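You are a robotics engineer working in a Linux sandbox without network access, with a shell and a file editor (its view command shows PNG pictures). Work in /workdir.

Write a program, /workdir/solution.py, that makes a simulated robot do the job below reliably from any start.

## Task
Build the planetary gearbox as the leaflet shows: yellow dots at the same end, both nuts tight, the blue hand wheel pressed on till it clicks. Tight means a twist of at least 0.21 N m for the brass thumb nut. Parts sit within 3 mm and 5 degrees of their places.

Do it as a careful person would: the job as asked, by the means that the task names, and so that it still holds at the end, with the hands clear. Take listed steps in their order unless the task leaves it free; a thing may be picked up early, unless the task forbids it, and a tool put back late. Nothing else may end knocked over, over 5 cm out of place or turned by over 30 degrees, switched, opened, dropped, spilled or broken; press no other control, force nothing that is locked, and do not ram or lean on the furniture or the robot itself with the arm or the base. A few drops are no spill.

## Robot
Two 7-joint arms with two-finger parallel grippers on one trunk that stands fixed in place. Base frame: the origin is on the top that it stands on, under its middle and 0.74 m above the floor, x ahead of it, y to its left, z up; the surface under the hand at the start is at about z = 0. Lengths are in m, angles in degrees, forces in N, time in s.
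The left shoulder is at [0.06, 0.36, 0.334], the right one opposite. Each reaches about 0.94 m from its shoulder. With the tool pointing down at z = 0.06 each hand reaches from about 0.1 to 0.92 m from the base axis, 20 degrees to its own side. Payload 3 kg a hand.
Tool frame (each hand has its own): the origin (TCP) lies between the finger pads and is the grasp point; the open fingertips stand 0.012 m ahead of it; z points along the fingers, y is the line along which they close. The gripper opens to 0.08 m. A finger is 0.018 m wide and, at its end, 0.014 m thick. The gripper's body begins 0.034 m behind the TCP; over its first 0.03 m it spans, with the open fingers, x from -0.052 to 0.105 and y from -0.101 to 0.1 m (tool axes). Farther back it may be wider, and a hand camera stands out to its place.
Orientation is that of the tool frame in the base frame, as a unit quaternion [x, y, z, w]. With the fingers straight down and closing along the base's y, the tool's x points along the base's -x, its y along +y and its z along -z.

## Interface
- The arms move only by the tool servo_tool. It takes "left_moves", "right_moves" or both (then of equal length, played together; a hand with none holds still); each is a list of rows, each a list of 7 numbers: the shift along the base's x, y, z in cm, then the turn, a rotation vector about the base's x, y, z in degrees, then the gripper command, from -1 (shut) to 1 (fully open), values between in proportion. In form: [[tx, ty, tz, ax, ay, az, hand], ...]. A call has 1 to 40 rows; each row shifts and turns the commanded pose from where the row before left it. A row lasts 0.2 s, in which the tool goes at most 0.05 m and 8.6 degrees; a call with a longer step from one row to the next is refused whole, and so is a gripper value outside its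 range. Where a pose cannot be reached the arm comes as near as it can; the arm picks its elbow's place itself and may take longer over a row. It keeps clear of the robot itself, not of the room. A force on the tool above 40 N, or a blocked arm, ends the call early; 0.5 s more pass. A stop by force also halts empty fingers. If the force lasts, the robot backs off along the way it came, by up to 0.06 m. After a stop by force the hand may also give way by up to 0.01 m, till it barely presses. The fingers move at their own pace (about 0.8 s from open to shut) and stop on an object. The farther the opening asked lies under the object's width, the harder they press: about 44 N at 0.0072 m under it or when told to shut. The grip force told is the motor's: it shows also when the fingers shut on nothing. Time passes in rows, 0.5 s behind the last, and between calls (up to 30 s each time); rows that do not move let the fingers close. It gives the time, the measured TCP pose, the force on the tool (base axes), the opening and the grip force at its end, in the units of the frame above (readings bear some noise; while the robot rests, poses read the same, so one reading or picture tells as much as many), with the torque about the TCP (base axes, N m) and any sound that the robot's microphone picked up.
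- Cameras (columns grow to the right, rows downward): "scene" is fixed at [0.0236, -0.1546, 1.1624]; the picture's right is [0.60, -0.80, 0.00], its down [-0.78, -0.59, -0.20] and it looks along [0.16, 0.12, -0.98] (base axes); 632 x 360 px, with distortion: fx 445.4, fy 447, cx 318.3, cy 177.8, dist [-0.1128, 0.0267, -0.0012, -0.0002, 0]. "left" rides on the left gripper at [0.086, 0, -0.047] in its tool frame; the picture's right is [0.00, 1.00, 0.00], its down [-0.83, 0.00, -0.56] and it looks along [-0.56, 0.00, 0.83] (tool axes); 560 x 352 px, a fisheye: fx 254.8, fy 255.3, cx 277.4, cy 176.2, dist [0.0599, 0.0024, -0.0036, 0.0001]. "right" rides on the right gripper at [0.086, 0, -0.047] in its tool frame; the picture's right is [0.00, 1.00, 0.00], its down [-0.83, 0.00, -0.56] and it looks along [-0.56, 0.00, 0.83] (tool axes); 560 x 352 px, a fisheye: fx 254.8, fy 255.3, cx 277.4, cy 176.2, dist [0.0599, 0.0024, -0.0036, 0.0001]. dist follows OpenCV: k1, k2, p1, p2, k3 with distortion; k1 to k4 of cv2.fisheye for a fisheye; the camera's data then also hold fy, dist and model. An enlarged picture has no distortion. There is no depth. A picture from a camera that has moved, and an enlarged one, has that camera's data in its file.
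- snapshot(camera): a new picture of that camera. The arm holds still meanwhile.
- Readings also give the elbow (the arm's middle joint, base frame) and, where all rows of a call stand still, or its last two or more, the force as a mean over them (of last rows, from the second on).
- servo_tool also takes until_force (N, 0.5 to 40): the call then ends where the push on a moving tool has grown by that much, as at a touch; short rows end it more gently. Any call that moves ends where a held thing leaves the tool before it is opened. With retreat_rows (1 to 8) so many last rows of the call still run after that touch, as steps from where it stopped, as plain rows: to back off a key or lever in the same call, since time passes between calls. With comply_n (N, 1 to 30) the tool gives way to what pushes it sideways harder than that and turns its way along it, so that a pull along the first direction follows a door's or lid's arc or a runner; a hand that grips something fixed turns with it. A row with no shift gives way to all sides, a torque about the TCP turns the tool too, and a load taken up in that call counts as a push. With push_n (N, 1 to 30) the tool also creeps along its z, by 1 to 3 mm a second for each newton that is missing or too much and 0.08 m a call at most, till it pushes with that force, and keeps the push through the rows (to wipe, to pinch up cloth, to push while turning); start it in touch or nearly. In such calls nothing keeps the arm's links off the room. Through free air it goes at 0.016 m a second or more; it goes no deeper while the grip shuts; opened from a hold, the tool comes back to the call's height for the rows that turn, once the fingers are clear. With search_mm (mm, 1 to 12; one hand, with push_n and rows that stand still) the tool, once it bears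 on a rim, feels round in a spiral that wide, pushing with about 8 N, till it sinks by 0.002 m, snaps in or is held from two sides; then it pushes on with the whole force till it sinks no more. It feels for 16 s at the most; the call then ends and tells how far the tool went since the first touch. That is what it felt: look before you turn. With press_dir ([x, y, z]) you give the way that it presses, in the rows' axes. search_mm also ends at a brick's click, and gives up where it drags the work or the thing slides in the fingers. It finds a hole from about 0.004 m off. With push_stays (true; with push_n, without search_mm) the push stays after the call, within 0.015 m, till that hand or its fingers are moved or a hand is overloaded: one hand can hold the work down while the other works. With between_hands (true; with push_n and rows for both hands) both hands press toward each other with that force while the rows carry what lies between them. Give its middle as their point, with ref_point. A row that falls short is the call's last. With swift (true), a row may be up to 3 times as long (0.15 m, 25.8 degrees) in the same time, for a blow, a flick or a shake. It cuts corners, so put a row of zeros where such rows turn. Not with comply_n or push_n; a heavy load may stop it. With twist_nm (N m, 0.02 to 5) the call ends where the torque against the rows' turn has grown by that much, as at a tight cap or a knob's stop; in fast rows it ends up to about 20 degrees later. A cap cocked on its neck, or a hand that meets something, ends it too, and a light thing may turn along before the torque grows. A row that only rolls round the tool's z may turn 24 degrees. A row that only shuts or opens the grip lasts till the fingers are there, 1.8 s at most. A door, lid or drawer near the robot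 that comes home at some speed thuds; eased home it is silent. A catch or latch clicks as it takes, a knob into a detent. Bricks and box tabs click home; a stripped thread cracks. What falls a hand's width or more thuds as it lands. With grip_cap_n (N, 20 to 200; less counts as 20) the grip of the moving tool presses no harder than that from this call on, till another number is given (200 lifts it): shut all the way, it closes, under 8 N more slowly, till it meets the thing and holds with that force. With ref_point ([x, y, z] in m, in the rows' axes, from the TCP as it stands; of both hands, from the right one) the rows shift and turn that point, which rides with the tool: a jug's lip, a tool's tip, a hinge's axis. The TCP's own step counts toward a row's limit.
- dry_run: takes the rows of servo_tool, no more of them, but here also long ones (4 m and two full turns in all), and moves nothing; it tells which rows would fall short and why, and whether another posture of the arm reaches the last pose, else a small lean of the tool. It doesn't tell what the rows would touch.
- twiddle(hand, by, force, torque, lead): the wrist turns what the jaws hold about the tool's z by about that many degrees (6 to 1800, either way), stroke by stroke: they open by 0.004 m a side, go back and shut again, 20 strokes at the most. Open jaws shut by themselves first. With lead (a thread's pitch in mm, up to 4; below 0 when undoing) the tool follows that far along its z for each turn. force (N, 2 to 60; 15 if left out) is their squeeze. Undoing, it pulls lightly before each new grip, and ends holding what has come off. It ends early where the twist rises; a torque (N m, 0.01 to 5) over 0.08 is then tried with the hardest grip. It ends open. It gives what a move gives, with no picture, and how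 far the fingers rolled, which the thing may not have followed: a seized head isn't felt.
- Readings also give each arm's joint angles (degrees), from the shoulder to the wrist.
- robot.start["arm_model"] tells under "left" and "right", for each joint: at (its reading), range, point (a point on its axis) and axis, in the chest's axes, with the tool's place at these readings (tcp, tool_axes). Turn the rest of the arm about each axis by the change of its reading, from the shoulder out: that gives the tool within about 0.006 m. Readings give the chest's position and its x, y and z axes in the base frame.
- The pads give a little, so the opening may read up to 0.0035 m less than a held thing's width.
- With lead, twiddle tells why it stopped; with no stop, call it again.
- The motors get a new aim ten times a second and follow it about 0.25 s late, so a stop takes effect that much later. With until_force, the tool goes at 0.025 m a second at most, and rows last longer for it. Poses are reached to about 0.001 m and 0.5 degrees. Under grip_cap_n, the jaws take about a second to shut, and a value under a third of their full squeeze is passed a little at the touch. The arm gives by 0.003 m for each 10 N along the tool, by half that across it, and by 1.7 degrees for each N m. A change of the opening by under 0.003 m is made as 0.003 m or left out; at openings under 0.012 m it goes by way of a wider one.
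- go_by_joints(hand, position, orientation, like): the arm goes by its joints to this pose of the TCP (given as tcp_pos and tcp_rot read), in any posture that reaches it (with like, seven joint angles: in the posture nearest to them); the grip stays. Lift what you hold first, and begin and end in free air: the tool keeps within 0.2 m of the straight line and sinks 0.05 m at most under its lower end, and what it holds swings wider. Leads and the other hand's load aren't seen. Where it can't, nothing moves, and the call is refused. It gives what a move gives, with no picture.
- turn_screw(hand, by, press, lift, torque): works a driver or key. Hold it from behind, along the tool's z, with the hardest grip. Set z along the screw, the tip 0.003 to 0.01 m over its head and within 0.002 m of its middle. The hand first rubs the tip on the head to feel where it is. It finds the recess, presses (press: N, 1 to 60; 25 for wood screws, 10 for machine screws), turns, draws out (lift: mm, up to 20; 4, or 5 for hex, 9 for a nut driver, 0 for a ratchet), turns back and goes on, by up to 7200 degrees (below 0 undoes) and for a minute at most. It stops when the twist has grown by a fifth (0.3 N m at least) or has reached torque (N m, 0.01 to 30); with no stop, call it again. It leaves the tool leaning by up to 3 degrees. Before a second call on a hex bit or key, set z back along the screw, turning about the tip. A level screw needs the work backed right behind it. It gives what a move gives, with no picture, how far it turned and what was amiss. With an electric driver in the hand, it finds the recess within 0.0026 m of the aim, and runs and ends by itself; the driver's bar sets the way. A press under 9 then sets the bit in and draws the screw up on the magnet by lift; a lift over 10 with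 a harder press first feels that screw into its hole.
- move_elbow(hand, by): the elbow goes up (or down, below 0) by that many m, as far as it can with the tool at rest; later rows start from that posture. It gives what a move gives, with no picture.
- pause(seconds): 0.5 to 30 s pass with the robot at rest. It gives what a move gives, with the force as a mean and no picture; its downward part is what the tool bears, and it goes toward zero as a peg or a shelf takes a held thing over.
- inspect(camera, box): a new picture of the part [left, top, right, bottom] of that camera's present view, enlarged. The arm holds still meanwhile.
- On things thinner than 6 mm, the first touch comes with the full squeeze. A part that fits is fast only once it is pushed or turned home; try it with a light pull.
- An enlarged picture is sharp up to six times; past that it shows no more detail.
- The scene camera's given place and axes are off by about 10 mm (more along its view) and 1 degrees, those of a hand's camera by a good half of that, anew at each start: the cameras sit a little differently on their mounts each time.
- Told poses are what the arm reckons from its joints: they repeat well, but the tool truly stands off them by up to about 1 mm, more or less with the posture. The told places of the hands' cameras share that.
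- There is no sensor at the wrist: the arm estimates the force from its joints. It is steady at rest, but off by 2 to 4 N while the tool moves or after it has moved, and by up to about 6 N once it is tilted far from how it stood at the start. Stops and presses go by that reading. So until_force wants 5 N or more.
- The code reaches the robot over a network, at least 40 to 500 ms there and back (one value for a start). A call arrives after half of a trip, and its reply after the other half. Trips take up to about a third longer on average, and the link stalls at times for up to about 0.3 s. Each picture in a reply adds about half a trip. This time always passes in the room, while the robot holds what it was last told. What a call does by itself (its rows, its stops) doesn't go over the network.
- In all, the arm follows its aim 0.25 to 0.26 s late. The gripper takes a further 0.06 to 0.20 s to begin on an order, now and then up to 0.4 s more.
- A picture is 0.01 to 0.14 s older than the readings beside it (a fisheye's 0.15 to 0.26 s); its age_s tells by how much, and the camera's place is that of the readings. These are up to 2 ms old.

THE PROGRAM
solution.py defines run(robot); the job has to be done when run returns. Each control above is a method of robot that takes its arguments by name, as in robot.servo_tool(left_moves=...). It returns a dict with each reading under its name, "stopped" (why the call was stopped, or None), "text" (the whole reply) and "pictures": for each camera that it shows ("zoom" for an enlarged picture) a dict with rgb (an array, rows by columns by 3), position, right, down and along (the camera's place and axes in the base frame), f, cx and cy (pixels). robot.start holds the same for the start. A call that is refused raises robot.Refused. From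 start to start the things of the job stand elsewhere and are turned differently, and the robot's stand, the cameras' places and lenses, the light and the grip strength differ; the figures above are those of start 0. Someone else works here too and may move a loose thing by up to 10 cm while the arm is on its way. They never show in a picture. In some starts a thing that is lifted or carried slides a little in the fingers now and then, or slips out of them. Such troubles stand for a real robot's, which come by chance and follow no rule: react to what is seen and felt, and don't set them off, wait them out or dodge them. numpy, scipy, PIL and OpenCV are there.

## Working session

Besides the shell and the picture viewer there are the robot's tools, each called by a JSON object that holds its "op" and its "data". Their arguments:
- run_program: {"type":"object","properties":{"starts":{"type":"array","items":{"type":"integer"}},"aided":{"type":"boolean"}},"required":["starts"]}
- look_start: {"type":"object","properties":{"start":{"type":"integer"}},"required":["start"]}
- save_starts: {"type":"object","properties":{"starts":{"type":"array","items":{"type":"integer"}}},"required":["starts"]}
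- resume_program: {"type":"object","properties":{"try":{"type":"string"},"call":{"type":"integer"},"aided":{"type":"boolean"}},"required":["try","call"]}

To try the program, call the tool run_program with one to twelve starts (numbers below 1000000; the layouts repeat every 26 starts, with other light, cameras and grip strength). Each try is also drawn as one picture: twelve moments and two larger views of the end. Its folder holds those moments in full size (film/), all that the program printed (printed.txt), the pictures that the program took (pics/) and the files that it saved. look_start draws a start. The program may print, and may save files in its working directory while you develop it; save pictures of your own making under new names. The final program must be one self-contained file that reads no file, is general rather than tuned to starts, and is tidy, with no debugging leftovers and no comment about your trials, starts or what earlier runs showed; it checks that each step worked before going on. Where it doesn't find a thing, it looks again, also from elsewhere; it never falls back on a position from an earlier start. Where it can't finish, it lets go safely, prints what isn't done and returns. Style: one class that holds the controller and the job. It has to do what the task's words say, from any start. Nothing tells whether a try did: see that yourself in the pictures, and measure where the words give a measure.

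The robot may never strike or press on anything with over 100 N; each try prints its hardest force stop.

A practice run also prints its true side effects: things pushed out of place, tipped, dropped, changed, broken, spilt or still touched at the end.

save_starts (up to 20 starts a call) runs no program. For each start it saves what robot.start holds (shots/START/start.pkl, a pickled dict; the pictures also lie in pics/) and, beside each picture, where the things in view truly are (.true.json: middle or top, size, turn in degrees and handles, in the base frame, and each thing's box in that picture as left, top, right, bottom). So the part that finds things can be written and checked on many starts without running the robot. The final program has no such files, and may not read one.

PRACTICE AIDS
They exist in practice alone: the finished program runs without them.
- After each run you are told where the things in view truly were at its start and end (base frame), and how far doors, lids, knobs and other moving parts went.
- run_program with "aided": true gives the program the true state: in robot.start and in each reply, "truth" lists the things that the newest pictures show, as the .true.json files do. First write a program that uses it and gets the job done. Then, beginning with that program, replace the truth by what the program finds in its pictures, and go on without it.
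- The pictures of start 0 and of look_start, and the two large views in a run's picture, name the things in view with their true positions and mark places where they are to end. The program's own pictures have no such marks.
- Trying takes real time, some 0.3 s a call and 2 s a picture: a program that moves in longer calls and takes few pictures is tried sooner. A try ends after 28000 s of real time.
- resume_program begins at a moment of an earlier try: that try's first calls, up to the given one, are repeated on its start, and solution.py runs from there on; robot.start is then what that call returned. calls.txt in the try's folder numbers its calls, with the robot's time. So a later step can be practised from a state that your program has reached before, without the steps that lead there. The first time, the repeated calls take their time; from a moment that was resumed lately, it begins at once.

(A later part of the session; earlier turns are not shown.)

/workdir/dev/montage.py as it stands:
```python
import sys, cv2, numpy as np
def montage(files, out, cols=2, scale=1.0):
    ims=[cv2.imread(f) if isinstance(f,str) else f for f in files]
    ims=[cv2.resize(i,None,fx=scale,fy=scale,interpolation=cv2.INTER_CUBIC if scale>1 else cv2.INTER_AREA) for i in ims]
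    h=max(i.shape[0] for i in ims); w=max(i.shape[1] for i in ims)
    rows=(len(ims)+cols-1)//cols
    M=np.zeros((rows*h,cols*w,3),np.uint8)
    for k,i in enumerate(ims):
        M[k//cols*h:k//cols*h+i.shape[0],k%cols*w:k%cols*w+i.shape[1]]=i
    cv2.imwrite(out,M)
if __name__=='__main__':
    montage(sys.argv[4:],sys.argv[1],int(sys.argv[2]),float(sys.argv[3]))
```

```bash
cd /workdir; cat > dev/sum.sh <<'E'
#!/bin/bash
# short digest of a run's log
for R in "$@"; do echo "== $R"; tail -n 2 $R/printed.txt | cut -c1-250
grep -E "calib|survey|LOST|TRUTH|SOUND|REFUSED|stop:|down[1-9]|twists|press|swing|base found|True \[" $R/log.txt | grep -v "as was asked" | cut -c1-170
python3 - $R <<'P'
import sys,re,numpy as np
L=open(sys.argv[1]+'/log.txt').read().split('\n')
for key in ('close','in hand','base [','seated'):
    rows=[l for l in L if '] '+key in l]
    A=[(l.split()[0][1:],[float(x) for x in re.findall(r'-?\d+\.\d*',l.split('] ',1)[1])]) for l in rows]
    if not A: continue
    sup=np.array([a[-1] for _,a in A]); big=[f"{n}:{np.round(a[:-1],1).tolist()}/{a[-1]}" for n,a in A if a[-1]<.6 or max(map(abs,a[:-1]))>(3.5 if key=='close' else 1.8)]
    print(f'{key:8} n={len(A)} sup {sup.min():.2f}/{np.median(sup):.2f}',*big)
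print(L[-2][:80])
P
done
E
chmod +x dev/sum.sh; dev/sum.sh runs/038* runs/039*
```

```text
== runs/038_start1
Stopped, because the planet gear does not go home. Not done: planet gear, planet gear, lower ring gear, spacer sleeve, spacer sleeve, pin bridge, planet gear, planet gear, planet gear, upper ring gear, spacer sleeve, spacer sleeve, bearing bridge, ba
[26 38s 48r] base found [285.85 -88.14   0.  ] -65.42
[41 72s 85r] calib right 5 [-6.1  0.1 -4.   3.9 10.6 -8.3 -0.7 -0.6  0.   0.1  0.5  5.3] 0.8
[58 106s 122r] calib left 5 [ 0.4  2.6  9.8 -1.8  3.   2.8 -0.4 -0.1 -0.   0.1  1.1 -3.9] 1.1
[58 106s 128r] survey [] -0.62 [284.69 -87.46] -65.34
[119 208s 282r] down1 [-0.16  1.13  7.63  0.37 -0.03 -0.03] [-0.3, 1.7, 5.2] [-0.13, -0.16, 0.08] 16.8
[120 211s 289r] down2 [-0.06  1.43  7.23  0.37 -0.03 -0.03] [-0.5, 1.5, 7.8] [-0.16, -0.13, 0.07] 16.8
[121 214s 295r] down3 [ 0.14  2.03  6.63  0.29 -0.1   0.06] [-0.9, 0.6, 10.3] [-0.15, -0.08, 0.07] 16.8
[122 217s 301r] down4 [ 0.24  2.13  6.23  0.29 -0.1   0.06] [-1.1, 0.0, 11.1] [-0.15, -0.07, 0.07] 16.8
[131 234s 321r] down1 [ 0.18 -0.01  9.63 -0.36  0.09  0.08] [-0.3, -0.8, 5.9] [-0.12, -0.06, 0.08] 16.3
[132 236s 327r] down2 [ 0.18  0.09  9.33 -0.36 -0.07  0.08] [-0.9, -1.6, 8.9] [-0.12, -0.03, 0.08] 16.3
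[133 239s 333r] down3 [ 0.38  0.19  8.93 -0.36 -0.07 -0.01] [-0.3, 0.1, 11.0] [-0.07, -0.03, 0.07] 16.3
[134 242s 338r] down4 [ 0.48  0.29  8.53 -0.29 -0.16 -0.01] [-0.7, -0.3, 13.5] [-0.07, -0.02, 0.07] 16.3
[143 259s 355r] down1 [ 0.1   0.48  9.93  0.07  0.47 -0.  ] [0.7, -2.2, 5.8] [-0.07, 0.01, 0.01] 16.3
[144 262s 360r] down2 [ 0.1   0.58  9.83 -0.09  0.48 -0.  ] [-0.1, -2.8, 9.4] [-0.11, 0.05, 0.0] 16.3
[145 265s 366r] down3 [ 0.1   0.58  9.73  0.06  0.31 -0.  ] [0.9, -0.7, 8.6] [-0.07, 0.04, 0.0] 16.3
[146 267s 372r] down4 [ 0.1   0.68  9.53  0.06  0.31 -0.  ] [0.5, -1.3, 11.3] [-0.08, 0.04, 0.0] 16.3
[155 285s 392r] down1 [ 0.3  -0.41  9.23  0.05  0.15 -0.02] [0.6, -2.1, 5.8] [-0.08, 0.02, -0.01] 16.3
[156 287s 396r] down2 [ 0.3  -0.41  9.13  0.06  0.31 -0.02] [0.3, -2.2, 6.4] [-0.1, 0.02, -0.01] 16.3
[157 290s 403r] down3 [ 0.3  -0.41  9.03 -0.03  0.07 -0.02] [0.5, -1.2, 11.2] [-0.08, 0.05, -0.01] 16.3
[158 293s 409r] down4 [ 0.4  -0.31  8.73  0.13  0.07 -0.02] [0.6, -1.1, 11.2] [-0.07, 0.04, -0.01] 16.3
close    n=3 sup 0.75/0.83
in hand  n=3 sup 0.78/0.95
base [   n=7 sup 0.91/0.92
seated   n=6 sup 0.26/0.48 125:[0.2, -0.2, 9.5, 0.0, 0.0, 0.0]/0.61 137:[0.1, 0.1, 0.5, -0.2, 0.0, 0.0]/0.35 149:[-0.2, 0.0, -0.1, 0.2, 0.3, -0.0]/0.32 161:[-0.1, -0.0, 0.2, 0.1, 0.2, 0.0]/0.26
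[162 297s 416r] base [ 0.04  0.29  0.04 -0.01 -0.03  0.  ] 0.91
== runs/038_start2
The gearbox is built: both nuts are tight and the hand wheel has clicked.
[27 44s 53r] base found [279.65 -74.78   0.  ] 6.28
[42 81s 91r] calib right 5 [ 2.2 -2.3 -0.9 -0.1  1.6 -3.   9.1 -0.1  0.   0.1  0.  -0.5] 1.0
[59 118s 130r] calib left 5 [ 2.3  3.4  1.9 -5.5  1.1  0.8 -0.1 -0.   0.   0.   2.7  4.2] 4.7
[59 118s 135r] survey [] -0.62 [288.67 -73.94] 6.49
[130 251s 320r]   stop: stopped in row 5 (right hand): it sank and bears again, or is held from two sides; the commande
[130 257s 320r] down1 [-1.26  1.1  13.76  0.25  0.13 -0.1 ] [1.6, -0.9, 0.8] [-0.14, 0.17, -0.05] 16.2
[132 263s 331r] down1 [-1.66  1.   12.96 -0.31  0.24 -0.21] [0.3, -2.1, 2.9] [0.03, 0.15, 0.15] 16.2
[133 266s 337r] down2 [-1.86  1.4  11.96  0.63  0.28 -0.09] [-1.6, -3.3, 7.5] [0.11, 0.04, 0.15] 16.2
[134 268s 342r] down3 [-2.46  1.6   9.36  0.59  0.64  0.02] [-1.1, 1.4, 6.9] [-0.12, 0.32, 0.05] 16.2
[136 274s 349r] down1 [-2.76  1.6   9.26  0.49  0.19 -0.21] [2.1, -0.1, 6.1] [-0.14, 0.15, 0.07] 16.2
[137 276s 355r] down2 [-2.86  1.5   9.26  0.07  0.4  -0.1 ] [1.9, -2.6, 5.2] [0.0, -0.12, -0.13] 16.2
[138 279s 361r] down3 [-3.26  2.    3.56  0.59  1.22 -0.45] [-1.6, 0.2, 8.2] [0.04, 0.21, 0.19] 16.2
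[140 284s 372r] down1 [-3.16  1.9   3.46  0.43  1.02 -0.09] [1.1, 1.2, 8.1] [-0.15, 0.43, -0.02] 16.2
[141 286s 377r] down2 [-3.56  1.5   3.36  0.11  0.62  0.02] [3.0, -2.5, 9.1] [-0.06, 0.36, 0.09] 16.2
[142 289s 382r] down3 [-3.76  2.    3.36 -0.09  0.19  0.01] [-0.9, 1.6, 8.8] [-0.23, 0.16, -0.09] 16.2
[143 291s 387r] down4 [-3.36  1.8   3.26 -0.38  0.49 -0.1 ] [1.2, -4.5, 12.1] [0.08, 0.38, 0.04] 16.2
REFUSED go_by_joints [ 54.  11.  11. 136.  -3.  33. -77.] it found no way there; nothing moved
REFUSED go_by_joints [ 33. -17.  27. 165.  80.  15. -75.] it found no way there; nothing moved
REFUSED go_by_joints [ 39. -25.  16. 165.  52.  25. -65.] it found no way there; nothing moved
REFUSED go_by_joints [  9.  11.  27. 134.  42.  13. -66.] it found no way there; nothing moved
REFUSED go_by_joints [-25. -19.  91. 158. 122.  12. -73.] it found no way there; nothing moved
REFUSED go_by_joints [ 26. -32.  34. 171.  66.  17. -31.] it found no way there; nothing moved
REFUSED go_by_joints [ 52.  -2.  30. 130.  65.  11. -74.] it found no way there; nothing moved
REFUSED go_by_joints [ 39.  13.  12. 131.  59.  15. -62.] it found no way there; nothing moved
REFUSED go_by_joints [ 56.  11.   8. 136.  -3.  34.  93.] it found no way there; nothing moved
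REFUSED go_by_joints [ 30. -17.  16. 157.  49.  27.  45.] it found no way there; nothing moved
REFUSED go_by_joints [ 24.   5.  27. 139.  60.  14.  33.] it found no way there; nothing moved
REFUSED go_by_joints [ 30. -29.  24. 169.  64.  19.  45.] it found no way there; nothing moved
REFUSED go_by_joints [ 20.  -7.  38. 152.  72.  16. -67.] it found no way there; nothing moved
REFUSED go_by_joints [ 31.   7.  44. 129.  65.  18. -56.] it found no way there; nothing moved
REFUSED go_by_joints [-40. -19.  97. 157. 121.  11. -51.] it found no way there; nothing moved
REFUSED go_by_joints [  8.  -4.  50. 154.  86.  15. -85.] it found no way there; nothing moved
[168 361s 483r] down1 [ 1.39 -0.16  0.2  -0.17  0.47  0.04] [-0.7, -0.7, 4.7] [0.2, -0.1, 0.11] 17.1
[254 526s 689r] down1 [ 0.62  0.64  1.11  3.85 -0.38  0.19] [0.2, 1.7, 7.2] [0.31, -0.29, 0.17] 63.0
[321 653s 874r] down1 [-0.3  -0.52  1.91 -1.41 -2.63  0.84] [1.7, -3.0, 1.7] [0.18, 0.15, -0.02] 16.9
[346 701s 960r] down1 [-0.56 -0.17  5.42  2.21  3.35  1.26] [2.4, -0.2, 6.0] [-0.19, 0.56, -0.17] 13.9
[348 708s 984r] down1 [-2.26 -0.07  6.22  4.67  6.07  1.35] [0.0, 1.3, 7.8] [-0.32, 0.35, -0.02] 14.0
[349 712s 996r] down2 [-2.36 -0.07  6.02  4.76  6.28  1.6 ] [0.5, 1.4, 9.5] [-0.15, 0.4, -0.18] 14.1
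[350 716s 1019r] down3 [-2.26  0.13  5.22  4.53  7.24  1.24] [0.0, 0.5, 10.1] [-0.28, 0.48, -0.18] 14.1
[351 720s 1057r] down4 [-0.66 -1.67 -0.58  5.92  7.92  1.54] [1.7, -0.7, 11.3] [-0.41, 0.63, -0.01] 14.6
REFUSED go_by_joints [  57.   -2.  -13.  153.   -1.   30. -121.] it found no way there; nothing moved
REFUSED go_by_joints [  45.  -19.  -21.  167.  -61.   18. -111.] it found no way there; nothing moved
REFUSED go_by_joints [  72.   -9.   -6.  140.  -89.   15. -112.] it found no way there; nothing moved
REFUSED go_by_joints [ -26.  -23.   33.  155. -139.  -23.  -63.] it found no way there; nothing moved
REFUSED go_by_joints [  57.   -2.  -13.  153.   -1.   30. -161.] it found no way there; nothing moved
REFUSED go_by_joints [  45.    6.  -16.  145.  -63.   13. -139.] it found no way there; nothing moved
REFUSED go_by_joints [ -21.  -32.   26.  164. -137.  -25.  -83.] it found no way there; nothing moved
REFUSED go_by_joints [  49.  -28.  -22.  171.  -65.   21. -139.] it found no way there; nothing moved
REFUSED go_by_joints [  25.   -2.   20.  153.    2.   30. -123.] it found no way there; nothing moved
REFUSED go_by_joints [  37.  -21.   -6.  163.  -30.   24. -129.] it found no way there; nothing moved
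REFUSED go_by_joints [  13.   -1.   17.  152.  -34.   37. -114.] it found no way there; nothing moved
REFUSED go_by_joints [  35.    4.    4.  132.  -77.   13. -105.] it found no way there; nothing moved
REFUSED go_by_joints [  24.   -2.   20.  153.    2.   30. -153.] it found no way there; nothing moved
REFUSED go_by_joints [  44.  -33.  -11.  169.  -39.   27. -147.] it found no way there; nothing moved
REFUSED go_by_joints [  29.    9.   -7.  146.  -45.   16. -137.] it found no way there; nothing moved
REFUSED go_by_joints [ -38.  -37.   58.  164. -113.  -28.  -71.] it found no way there; nothing moved
REFUSED go_by_joints [ 56.  -2. -12. 153.  -1.  30.  19.] it found no way there; nothing moved
REFUSED go_by_joints [ -20.  -33.   32.  165. -132.  -24.   -5.] it found no way there; nothing moved
REFUSED go_by_joints [ 44.   7. -22. 148. -64.  13. -35.] it found no way there; nothing moved
REFUSED go_by_joints [ 41. -20. -19. 168. -62.  16. -31.] it found no way there; nothing moved
REFUSED go_by_joints [ 56.  -2. -11. 153.  -1.  30.  49.] it found no way there; nothing moved
REFUSED go_by_joints [ 50.   5. -31. 133. -75.  11. -17.] it found no way there; nothing moved
REFUSED go_by_joints [ 53. -20. -17. 153. -37.  32. -15.] it found no way there; nothing moved
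REFUSED go_by_joints [ 43. -21. -19. 170. -69.  16.  -1.] it found no way there; nothing moved
REFUSED go_by_joints [ 24.  -3.  20. 153.   2.  30.  17.] it found no way there; nothing moved
REFUSED go_by_joints [ 37. -16.  -9. 163. -50.  13. -49.] it found no way there; nothing moved
REFUSED go_by_joints [ 34. -13.   5. 164. -44.  16. -11.] it found no way there; nothing moved
REFUSED go_by_joints [ 36. -15.   0. 157. -24.  25. -21.] it found no way there; nothing moved
REFUSED go_by_joints [ 24.  -3.  21. 153.   2.  30.  47.] it found no way there; nothing moved
REFUSED go_by_joints [ 39. -47.  -6. 165. -19.  48. -11.] it found no way there; nothing moved
REFUSED go_by_joints [ 40. -31.  -6. 170. -32.  26.  -7.] it found no way there; nothing moved
REFUSED go_by_joints [ 37. -21.   4. 156. -15.  35.  11.] it found no way there; nothing moved
REFUSED go_by_joints [  83.   -3.  -40.  153.   -4.   30. -119.] it found no way there; nothing moved
REFUSED go_by_joints [  -8.  -27.   15.  155. -158.  -30.  -57.] it found no way there; nothing moved
REFUSED go_by_joints [  74.    2.  -40.  150.  -50.   16. -105.] it found no way there; nothing moved
REFUSED go_by_joints [ 57. -13. -24. 165. -78.  19. -87.] it found no way there; nothing moved
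REFUSED go_by_joints [  83.   -3.  -40.  153.   -4.   30. -149.] it found no way there; nothing moved
REFUSED go_by_joints [  72.  -20.  -27.  154.  -41.   38. -129.] it found no way there; nothing moved
REFUSED go_by_joints [  68.    2.  -17.  145.  -69.   17. -124.] it found no way there; nothing moved
REFUSED go_by_joints [  74.   -8.  -11.  155.  -55.   30. -123.] it found no way there; nothing moved
REFUSED go_by_joints [ 82.  -3. -38. 153.  -4.  30.  21.] it found no way there; nothing moved
REFUSED go_by_joints [ 82.  -3. -38. 153.  -4.  30.  21.] it found no way there; nothing moved
REFUSED go_by_joints [ 44.   4. -33. 143. -47.  15.  22.] it found no way there; nothing moved
REFUSED go_by_joints [ 57.  -9. -23. 154. -48.  16.   7.] it found no way there; nothing moved
REFUSED go_by_joints [ 82.  -3. -38. 153.  -4.  30.  51.] it found no way there; nothing moved
REFUSED go_by_joints [ 58. -27. -18. 164. -39.  29.  33.] it found no way there; nothing moved
REFUSED go_by_joints [ 58. -42. -18. 155. -41.  38. -25.] it found no way there; nothing moved
REFUSED go_by_joints [ 82.  -3. -38. 153.  -4.  30.  51.] it found no way there; nothing moved
REFUSED go_by_joints [-52.  31.  91. 149. -49.  43.  63.] it found no way there; nothing moved
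[375 806s 1243r] down1 [ 0.46 -0.91 28.94 -6.22 -0.09 -0.64] [-0.6, -1.7, 3.5] [-0.23, -0.01, 0.11] 16.7
[379 823s 1336r] down1 [ 0.46 -0.61 19.84 -6.67 -0.16 -0.87] [1.9, 0.0, 3.5] [-0.26, 0.16, 0.19] 16.8
[383 838s 1414r] down1 [ 0.26 -0.61  8.24 -6.28 -0.45 -0.87] [1.2, -5.0, 1.8] [-0.06, -0.07, 0.1] 16.8
[387 849s 1469r] down1 [ 0.26 -0.61  0.04 -5.86 -0.16 -0.75] [2.0, -1.9, 3.7] [-0.14, 0.33, 0.03] 16.8
[477 1023s 1745r] swing -218.0 46.0
[494 1162s 2283r]   stop: stopped in row 17 (left hand): the torque grew by the amount asked; the commanded pose is now t
[519 1208s 2498r] twists 0.21 [ 0.34  0.09  0.2   0.06 -0.09  0.13  0.02 -0.01 -0.22 -0.21  0.19  0.16  0.15 -0.1  -0.24 -0.07 -0.1  -0.02 -0.08 -0.23]
[520 1208s 2506r]   stop: stopped in row 3 (left hand): the torque grew by the amount asked; the commanded pose is now th
[545 1252s 2686r] twists 0.2 [ 0.22  0.18  0.1   0.08 -0.08  0.05  0.13  0.11 -0.01 -0.17  0.01  0.13  0.13  0.06 -0.19 -0.15  0.16  0.11  0.04 -0.07]
[546 1252s 2693r]   stop: stopped in row 3 (left hand): the torque grew by the amount asked; the commanded pose is now th
[571 1295s 2824r] twists 0.15 [ 0.13  0.33  0.18  0.14 -0.05  0.11  0.31  0.08  0.07 -0.04 -0.1   0.21  0.12 -0.01  0.03 -0.17  0.19  0.04 -0.06 -0.16]
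[572 1295s 2828r]   stop: stopped in row 4 (left hand): the torque grew by the amount asked; the commanded pose is now th
[597 1339s 2956r] twists 0.32 [-0.07  0.08  0.17  0.02 -0.04 -0.14  0.29  0.06  0.06 -0.1  -0.27 -0.04 -0.02  0.1  -0.18 -0.28  0.13 -0.15 -0.3  -0.21]
[598 1339s 2964r]   stop: stopped in row 3 (left hand): the torque grew by the amount asked; the commanded pose is now th
[623 1384s 3187r] twists 0.22 [-0.06  0.13  0.21  0.12  0.03 -0.03  0.23  0.07 -0.02 -0.07 -0.19  0.08  0.02  0.02 -0.02 -0.19 -0.06  0.14  0.04 -0.12]
[624 1384s 3195r]   stop: stopped in row 3 (left hand): the torque grew by the amount asked; the commanded pose is now th
[649 1428s 3387r] twists 0.18 [ 0.04  0.16  0.28  0.13  0.05  0.07  0.29  0.21  0.22  0.06 -0.02  0.12  0.12  0.17  0.25 -0.05  0.08  0.31  0.26  0.07]
[650 1428s 3396r]   stop: stopped in row 4 (left hand): the torque grew by the amount asked; the commanded pose is now th
[675 1474s 3605r] twists 0.22 [-0.06  0.14  0.24  0.08  0.1   0.03  0.06  0.22  0.19  0.07 -0.09 -0.13  0.16 -0.06  0.03 -0.16 -0.16 -0.06 -0.07  0.07]
[676 1474s 3614r]   stop: stopped in row 4 (left hand): the torque grew by the amount asked; the commanded pose is now th
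[701 1519s 3765r] twists 0.27 [ 0.07 -0.01  0.23  0.14 -0.06  0.04 -0.24 -0.    0.09 -0.01 -0.06 -0.19  0.22  0.09 -0.01 -0.14 -0.11  0.14  0.05 -0.18]
[702 1519s 3771r]   stop: stopped in row 4 (left hand): the torque grew by the amount asked; the commanded pose is now th
[727 1563s 3946r] twists 0.18 [ 0.06  0.03  0.34  0.17 -0.02  0.06 -0.11  0.15  0.16  0.11  0.07 -0.04  0.27  0.08  0.   -0.02 -0.22  0.23  0.12 -0.04]
[728 1563s 3958r]   stop: stopped in row 3 (left hand): the torque grew by the amount asked; the commanded pose is now th
[753 1609s 4133r] twists 0.07 [ 0.17  0.07  0.34  0.28  0.13  0.03  0.02  0.38  0.21  0.04 -0.01 -0.03  0.03  0.16  0.24  0.23 -0.04  0.21  0.19  0.23]
[761 1623s 4165r] swing -220.0 44.0
[762 1623s 4174r]   stop: stopped in row 2 (left hand): the torque grew by the amount asked; the commanded pose is now th
[773 1643s 4245r] twists 0.17 [ 0.17 -0.02  0.28  0.11  0.1  -0.04]
[774 1643s 4254r]   stop: stopped in row 3 (left hand): the torque grew by the amount asked; the commanded pose is now th
[786 1664s 4329r] twists 0.14 [ 0.04 -0.01  0.37  0.23  0.17  0.01 -0.11]
[787 1664s 4336r]   stop: stopped in row 2 (left hand): the torque grew by the amount asked; the commanded pose is now th
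[795 1679s 4377r] twists 0.24 [-0.08 -0.15  0.12]
[796 1679s 4424r]   stop: stopped in row 31 (left hand): the torque grew by the amount asked; the commanded pose is now t
[804 1708s 4465r] twists 0.18 [ 0.09 -0.07  0.16]
[807 1727s 4525r]   stop: stopped in row 3 (left hand): the torque grew by the amount asked; the commanded pose is now th
[815 1742s 4556r] twists 0.25 [ 0.04 -0.06  0.07]
[816 1742s 4561r]   stop: stopped in row 2 (left hand): the torque grew by the amount asked; the commanded pose is now th
[824 1756s 4592r] twists 0.21 [-0.01 -0.08  0.08]
[825 1756s 4597r]   stop: stopped in row 2 (left hand): the torque grew by the amount asked; the commanded pose is now th
[836 1775s 4653r] twists 0.11 [ 0.19 -0.02  0.32  0.36  0.29] [0.48, -0.12, 0.24]
[861 1818s 4714r] swing -82.0 182.0
[866 1850s 4802r]   stop: stopped in row 6 (right hand): the torque grew by the amount asked; the commanded pose is now t
[874 1866s 4827r] twists 0.01 [-0.06  0.04 -0.09]
[875 1866s 4835r]   stop: stopped in row 5 (right hand): the torque grew by the amount asked; the commanded pose is now t
[884 1883s 4874r] twists -0.0 [ 0.19 -0.06  0.12 -0.15]
[885 1883s 4889r]   stop: stopped in row 7 (right hand): the torque grew by the amount asked; the commanded pose is now t
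[893 1900s 4922r] twists -0.02 [-0.02 -0.07 -0.08]
[894 1900s 4936r]   stop: stopped in row 13 (right hand): the torque grew by the amount asked; the commanded pose is now 
[902 1920s 4962r] twists 0.03 [0.01 0.06 0.04]
[905 1938s 5023r]   stop: stopped in row 26 (right hand): the torque grew by the amount asked; the commanded pose is now 
[916 1968s 5065r] twists -0.12 [ 0.22  0.2   0.3   0.06 -0.08 -0.07]
[917 1968s 5071r]   stop: stopped in row 3 (right hand): the torque grew by the amount asked; the commanded pose is now t
[925 1984s 5101r] twists -0.1 [-0.01  0.12  0.06]
[926 1984s 5111r]   stop: stopped in row 7 (right hand): the torque grew by the amount asked; the commanded pose is now t
[934 2000s 5140r] twists 0.07 [-0.03 -0.07  0.06]
[939 2034s 5273r]   stop: stopped in row 11 (right hand): the torque grew by the amount asked; the commanded pose is now 
[947 2053s 5310r] twists -0.04 [ 0.08  0.06 -0.04]
[948 2053s 5363r]   stop: stopped in row 28 (right hand): the torque grew by the amount asked; the commanded pose is now 
[956 2080s 5402r] twists -0.02 [-0.02  0.13  0.1 ]
[957 2080s 5429r]   stop: stopped in row 23 (right hand): the torque grew by the amount asked; the commanded pose is now 
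[972 2115s 5515r] twists -0.06 [0.07 0.09 0.24 0.31 0.23 0.28 0.33 0.29 0.44] [0.1, 0.29, 0.13]
[996 2153s 5574r]   SOUND heard snap
[996 2156s 5574r] press [-1.5, 2.3, 21.9] snap
close    n=19 sup 0.53/0.87 113:[0.8, 1.0, 0.0]/0.53 264:[1.4, 4.3, 0.1]/0.81
in hand  n=21 sup 0.40/0.88 121:[-3.3, 1.1, -0.2, -0.4, -0.5, -0.0]/0.4 125:[-0.0, 0.2, -0.2, -0.4, -0.4, -0.0]/0.4
base [   n=22 sup 0.80/0.95 853:[4.5, 3.4, 0.1, -0.0, 0.1, -1.9]/0.9
seated   n=20 sup 0.16/0.84 211:[-0.8, -0.2, 1.9, 0.3, 0.0, 0.0]/0.95 231:[-0.1, 0.1, 1.9, 0.1, -0.1, -0.0]/1.0 839:[0.0, -0.2, -0.2, -0.0, -0.0, 0.0]/0.16
[999 2159s 5585r] saved s19 5585
== runs/039*tail: cannot open 'runs/039*/printed.txt' for reading: No such file or directory
grep: runs/039*/log.txt: No such file or directory
Traceback (most recent call last):
  File "<stdin>", line 2, in <module>
FileNotFoundError: [Errno 2] No such file or directory: 'runs/039*/log.txt'
```

```bash
cd /workdir; R=runs/038_start2; grep -v "REFUSED\|twists\|stop:" $R/log.txt | awk -F'[][ ]' '{n=$2+0} (n>=106&&n<=129)||(n>=148&&n<=167)||(n>=338&&n<=347)||(n>=352&&n<=374)||(n>=388&&n<=394)||(n>=460&&n<=496)||(n>=840&&n<=866)' | cut -c1-150
```

```text
[107 211s 255r] seated [ 0.4  -0.2   0.95 -0.11  0.31 -0.  ] 0.92
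[107 211s 255r] saved s2 255
[107 211s 256r] PLAN planet gear right 2.45 False [339.62 191.78] [ 60.  30.   3. 112.  -3.  38.  35.]
[113 226s 270r] close planet gear [0.84 1.02 0.03] 0.53
[116 230s 275r] at grip [0.14 0.   0.5 ] None
[117 232s 276r] gripped 17.2 25.0 [1.8, 0.0, 1.5]
[118 234s 279r] station 1.63 0.0 [ 55.  -8.   0. 161.  -0.  28.  69.]
[121 239s 289r] in hand [-3.3   1.06 -0.23 -0.4  -0.54 -0.  ] 0.4
[122 239s 291r] base [-0.69 -0.06  0.16 -0.03  0.02 -0.22] 0.95
[122 239s 291r] station 1.67 0.0 [ 53.  -8.   2. 161.   2.  28.  77.]
[125 243s 297r] in hand [-0.03  0.15 -0.18 -0.37 -0.35 -0.  ] 0.4
[126 243s 299r] base [ 0.11 -0.19  0.17 -0.01 -0.01 -0.02] 0.98
[128 247s 303r] above [ 0.14  0.2  22.06 -0.16 -0.14  0.01] [0.2, -2.1, -0.3] [0.08, 0.21, -0.21] 16.2
[129 251s 308r] down0 [ 1.44  0.4  21.76  0.65  0.39 -0.09] [2.2, -2.3, 4.9] [-0.1, 0.28, -0.25] 16.2
[152 315s 414r] close planet gear [1.03 0.83 0.04] 0.62
[155 320s 418r] at grip [-0.28  0.68 -0.2 ] None
[156 322s 419r] gripped 17.1 25.2 [-0.8, 0.2, 0.7]
[157 324s 422r] station 1.57 0.0 [ 54.  11.  11. 136.  -3.  33. -77.]
[157 324s 426r] station 1.6 0.0 [ 71.  10.  -6. 136.   2.  33. -81.]
[157 324s 430r] station 1.65 0.0 [ 56.  11.   8. 136.  -3.  34.  93.]
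[157 324s 434r] station 1.67 0.0 [ 31.  12.  33. 136. -12.  34. -71.]
[157 324s 437r] station 1.69 0.0 [ 74.  11.  -9. 136.   2.  34.  89.]
[161 343s 453r] in hand [ 1.36  0.26  0.3  -0.16 -0.23 -0.  ] 0.91
[162 343s 455r] base [ 0.35  0.69  0.07 -0.01  0.15  0.29] 0.99
[164 348s 458r] above [-0.31  0.24 22.   -0.07  0.03  0.15] [0.2, -0.3, 0.8] [0.3, -0.02, 0.0] 17.1
[165 352s 467r] down0 [ 0.99 -0.16 12.8  -0.1  -0.33 -0.33] [3.0, 0.2, 3.2] [0.27, -0.09, 0.02] 17.1
[166 354s 472r] down0 [ 1.09 -0.26  8.9  -0.24 -0.25 -0.32] [-0.6, 0.5, 5.1] [0.3, -0.15, 0.01] 17.1
[167 357s 475r] down0 [ 0.89 -0.06  8.7  -0.24 -0.25 -0.32] [-0.7, 0.3, 5.0] [0.26, -0.18, 0.0] 17.1
[339 684s 905r] in hand [-0.27 -0.1   0.42 -0.05  0.26 -0.  ] 0.78
[340 684s 907r] base [ 0.25 -0.33 -0.14 -0.01  0.   -0.05] 0.93
[342 688s 909r] above [-0.26  0.33 22.92 -0.    0.04 -0.01] [0.9, -0.9, 2.3] [-0.04, 0.33, 0.26] 13.4
[343 692s 914r] down0 [-0.26  0.13 10.32  0.81  0.21  1.12] [1.0, -0.6, 1.1] [-0.01, 0.33, 0.05] 13.4
[344 695s 930r] down0 [-0.36  0.03  7.42  0.73  0.61  1.12] [0.4, -1.9, 5.3] [-0.03, 0.4, 0.06] 13.4
[345 697s 942r] down0 [-0.26 -0.07  7.02  0.73  0.61  1.12] [0.9, -2.1, 5.4] [-0.03, 0.46, 0.08] 13.4
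[346 701s 960r] down1 [-0.56 -0.17  5.42  2.21  3.35  1.26] [2.4, -0.2, 6.0] [-0.19, 0.56, -0.17] 13.9
[347 704s 969r] down0 [-0.66 -0.17  5.52  2.36  3.41  1.26] [2.5, -0.8, 5.7] [-0.16, 0.5, -0.13] 13.9
[354 724s 1073r] seated [-0.24 -0.52  0.8  -0.16 -0.   -0.  ] 0.76
[354 724s 1073r] saved s12 1073
[354 724s 1074r] PLAN spacer sleeve right 3.5 False [ 373.4  -382.84] [  28.   17.  -39.  141. -158.  -28.  -99.]
[357 732s 1080r] close spacer sleeve [ 1.2  -0.39  0.19] 0.95
[360 737s 1082r] at grip [-0.5   0.53 -0.2 ] None
[361 739s 1083r] gripped 16.9 25.3 [1.6, -0.2, 1.1]
[362 741s 1085r] station 0.86 0.0 [  57.   -2.  -13.  153.   -1.   30. -121.]
[362 741s 1088r] station 0.88 0.0 [  57.   -2.  -13.  153.   -1.   30. -161.]
[362 741s 1092r] station 0.89 0.0 [  25.   -2.   20.  153.    2.   30. -123.]
[362 741s 1094r] station 0.91 0.0 [  24.   -2.   20.  153.    2.   30. -153.]
[362 741s 1098r] station 0.92 0.0 [ 56.  -2. -12. 153.  -1.  30.  19.]
[362 741s 1101r] station 0.96 0.0 [ 56.  -2. -11. 153.  -1.  30.  49.]
[362 741s 1104r] station 0.96 0.0 [ 24.  -3.  20. 153.   2.  30.  17.]
[362 741s 1108r] station 1.0 0.0 [ 24.  -3.  21. 153.   2.  30.  47.]
[362 741s 1112r] station 1.22 0.0 [  83.   -3.  -40.  153.   -4.   30. -119.]
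[362 741s 1116r] station 1.23 0.0 [  83.   -3.  -40.  153.   -4.   30. -149.]
[362 741s 1120r] station 1.26 0.0 [ 82.  -3. -38. 153.  -4.  30.  21.]
[363 769s 1128r] station 1.24 0.0 [ 82.  -3. -38. 153.  -4.  30.  51.]
[364 776s 1138r] station 1.2 0.0 [-52.  31.  91. 149. -49.  43.  63.]
[369 786s 1154r] in hand [ 0.37  0.23  0.25 -0.01 -0.48  0.  ] 0.8
[370 786s 1155r] base [-0.73 -0.46  0.01 -0.    0.01  0.15] 0.88
[372 790s 1160r] above [ 0.16 -0.31 56.24  0.18 -0.33 -0.12] [0.2, 0.5, 0.6] [-0.27, 0.07, 0.04] 16.8
[373 797s 1185r] down0 [ 0.46 -1.01 31.64 -4.84 -0.01 -0.73] [0.7, 0.5, 2.7] [-0.33, 0.03, 0.17] 16.8
[374 802s 1221r] down0 [ 0.56 -0.81 30.84 -4.84 -0.01 -0.73] [0.0, -0.1, 5.8] [-0.33, 0.0, 0.17] 16.7
[390 853s 1479r] seated [-0.41  0.77  0.88 -0.01 -0.25 -0.  ] 0.98
[390 853s 1479r] saved s13 1479
[390 853s 1480r] PLAN spacer sleeve left 7.49 False [ 181.09 -289.33] [ 31.  48.  47. 108.  -6.  32. -79.]
[464 1001s 1710r] close thumb nut [1.05 1.59 0.12] 0.94
[467 1006s 1713r] at grip [-0.27  0.29 -0.22] None
[468 1008s 1714r] gripped 26.9 25.8 [-0.4, -0.9, 0.7]
[469 1010s 1717r] station 0.91 0.0 [ 40.  17.  12. 126.  10.  49.  41.]
[472 1015s 1721r] in hand [ 0.59 -0.11  0.27 -0.04 -0.19  0.  ] 0.95
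[473 1015s 1723r] base [-1.48 -0.47  0.46 -0.04  0.03 -0.03] 0.98
[475 1018s 1725r] above [-0.18  0.31 22.67  0.05  0.   -0.13] [0.0, -1.1, 0.5] [0.3, -0.14, 0.13] 26.9
[476 1022s 1733r] down0 [ 0.72  0.31 11.17  0.05 -0.11 -0.13] [3.1, -0.1, 0.7] [0.25, -0.13, 0.16] 26.9
[477 1023s 1745r] down0 [ 0.92  0.41  7.97  0.05  0.   -0.13] [-0.2, 1.2, 6.4] [0.18, -0.07, 0.14] 26.9
[477 1023s 1745r] swing -218.0 46.0
[478 1031s 1776r] stroke 218 [  18.   21.   30.  138.  -55.   14. -124.] [   2.12    0.91    7.07   37.6     0.64 -136.93] [6.7, 1.1, 3.0] [0.19, -0.0
[494 1166s 2283r] stroke 2187 [ 37.  25.  19. 122. -18.  51.  -9.] [  1.22   1.21   0.57 -19.64   0.07  71.69] [0.7, -1.0, 0.7] [0.3, 0.03, -0.14] 26.
[844 1791s 4672r] close thumb nut [-0.32  0.43  0.09] 0.8
[847 1796s 4675r] at grip [-0.57  0.25 -0.02] None
[848 1797s 4676r] gripped 26.7 24.4 [-0.6, 0.3, 2.4]
[849 1799s 4678r] station 1.17 0.0 [ 51. -11.   6. 163.  19.  40.  33.]
[852 1804s 4686r] in hand [ 0.22  0.04  0.4   0.08 -0.55  0.  ] 0.91
[853 1804s 4688r] base [ 4.49  3.38  0.13 -0.01  0.07 -1.88] 0.9
[853 1804s 4689r] station 1.01 0.0 [ 54. -10.   2. 161.  19.  40.  35.]
[856 1809s 4694r] in hand [-0.17 -0.03  0.15 -0.05 -0.07 -0.  ] 0.88
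[857 1809s 4696r] base [ 0.27  0.03  0.04 -0.01  0.07  0.02] 0.93
[859 1812s 4699r] above [-0.43 -0.31 23.24  0.1  -0.19 -0.04] [1.7, -1.8, 2.4] [0.09, 0.17, 0.01] 26.7
[860 1816s 4705r] down0 [-0.33 -0.21 13.14  0.16 -0.19 -0.5 ] [0.6, -0.2, 2.3] [0.05, -0.01, 0.1] 26.7
[861 1818s 4714r] down0 [ 0.27 -0.41  8.04  0.16 -0.19 -0.5 ] [0.8, -0.8, 4.3] [0.08, 0.08, 0.14] 26.7
[861 1818s 4714r] swing -82.0 182.0
[862 1822s 4737r] stroke 82 [ 54.  -4.  14. 168.  68.  11.  78.] [  0.37  -0.31   7.54 -21.57  -0.09  78.7 ] [1.3, -0.5, 8.0] [-0.1, 0.28, 0.17] 26.7
[866 1852s 4802r] stroke 381 [ 41.  -5.  19. 166. -38.  23. -56.] [  -0.33   -0.31    7.34   38.74   -0.36 -141.29] [-2.1, -1.5, 0.2] [-0.08, -0.07, 0
```

```bash
cd /workdir; R=runs/038_start2; python dev/montage.py dev/m.png 4 0.65 $R/fit113.jpg $R/fit121.jpg $R/fit125.jpg $R/fit839.jpg runs/038_start1/fit1{16,25,37,61}.jpg 2>&1 | tail -1; ls runs/038_start1/fit1*
```

```text
runs/038_start1/fit104.jpg
runs/038_start1/fit113.jpg
runs/038_start1/fit114.jpg
runs/038_start1/fit125.jpg
runs/038_start1/fit126.jpg
runs/038_start1/fit137.jpg
runs/038_start1/fit138.jpg
runs/038_start1/fit149.jpg
runs/038_start1/fit150.jpg
runs/038_start1/fit161.jpg
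runs/038_start1/fit162.jpg
```

```bash
cd /workdir; wc -l src/*.py dev/*.py; cat src/build.sh
```

```text
   299 src/a_head.py
   370 src/b_motion.py
   159 src/c_vision.py
   283 src/d_survey.py
   103 src/e_plan.py
   386 src/f_handle.py
    25 dev/ba0.py
    21 dev/ba1.py
    21 dev/ba2.py
    49 dev/ba3.py
    66 dev/dbg.py
   125 dev/e_handle_old.py
    52 dev/exp_put.py
  1600 dev/gb.py
    35 dev/geo.py
    53 dev/geo2.py
    12 dev/job.py
    59 dev/kin.py
    45 dev/lib.py
    57 dev/meas.py
    12 dev/montage.py
    55 dev/off.py
    33 dev/plantest.py
     7 dev/t1.py
    18 dev/top.py
    24 dev/why.py
  3969 total
#!/bin/bash
cd /workdir; cat src/[a-z]_*.py > dev/gb.py
```

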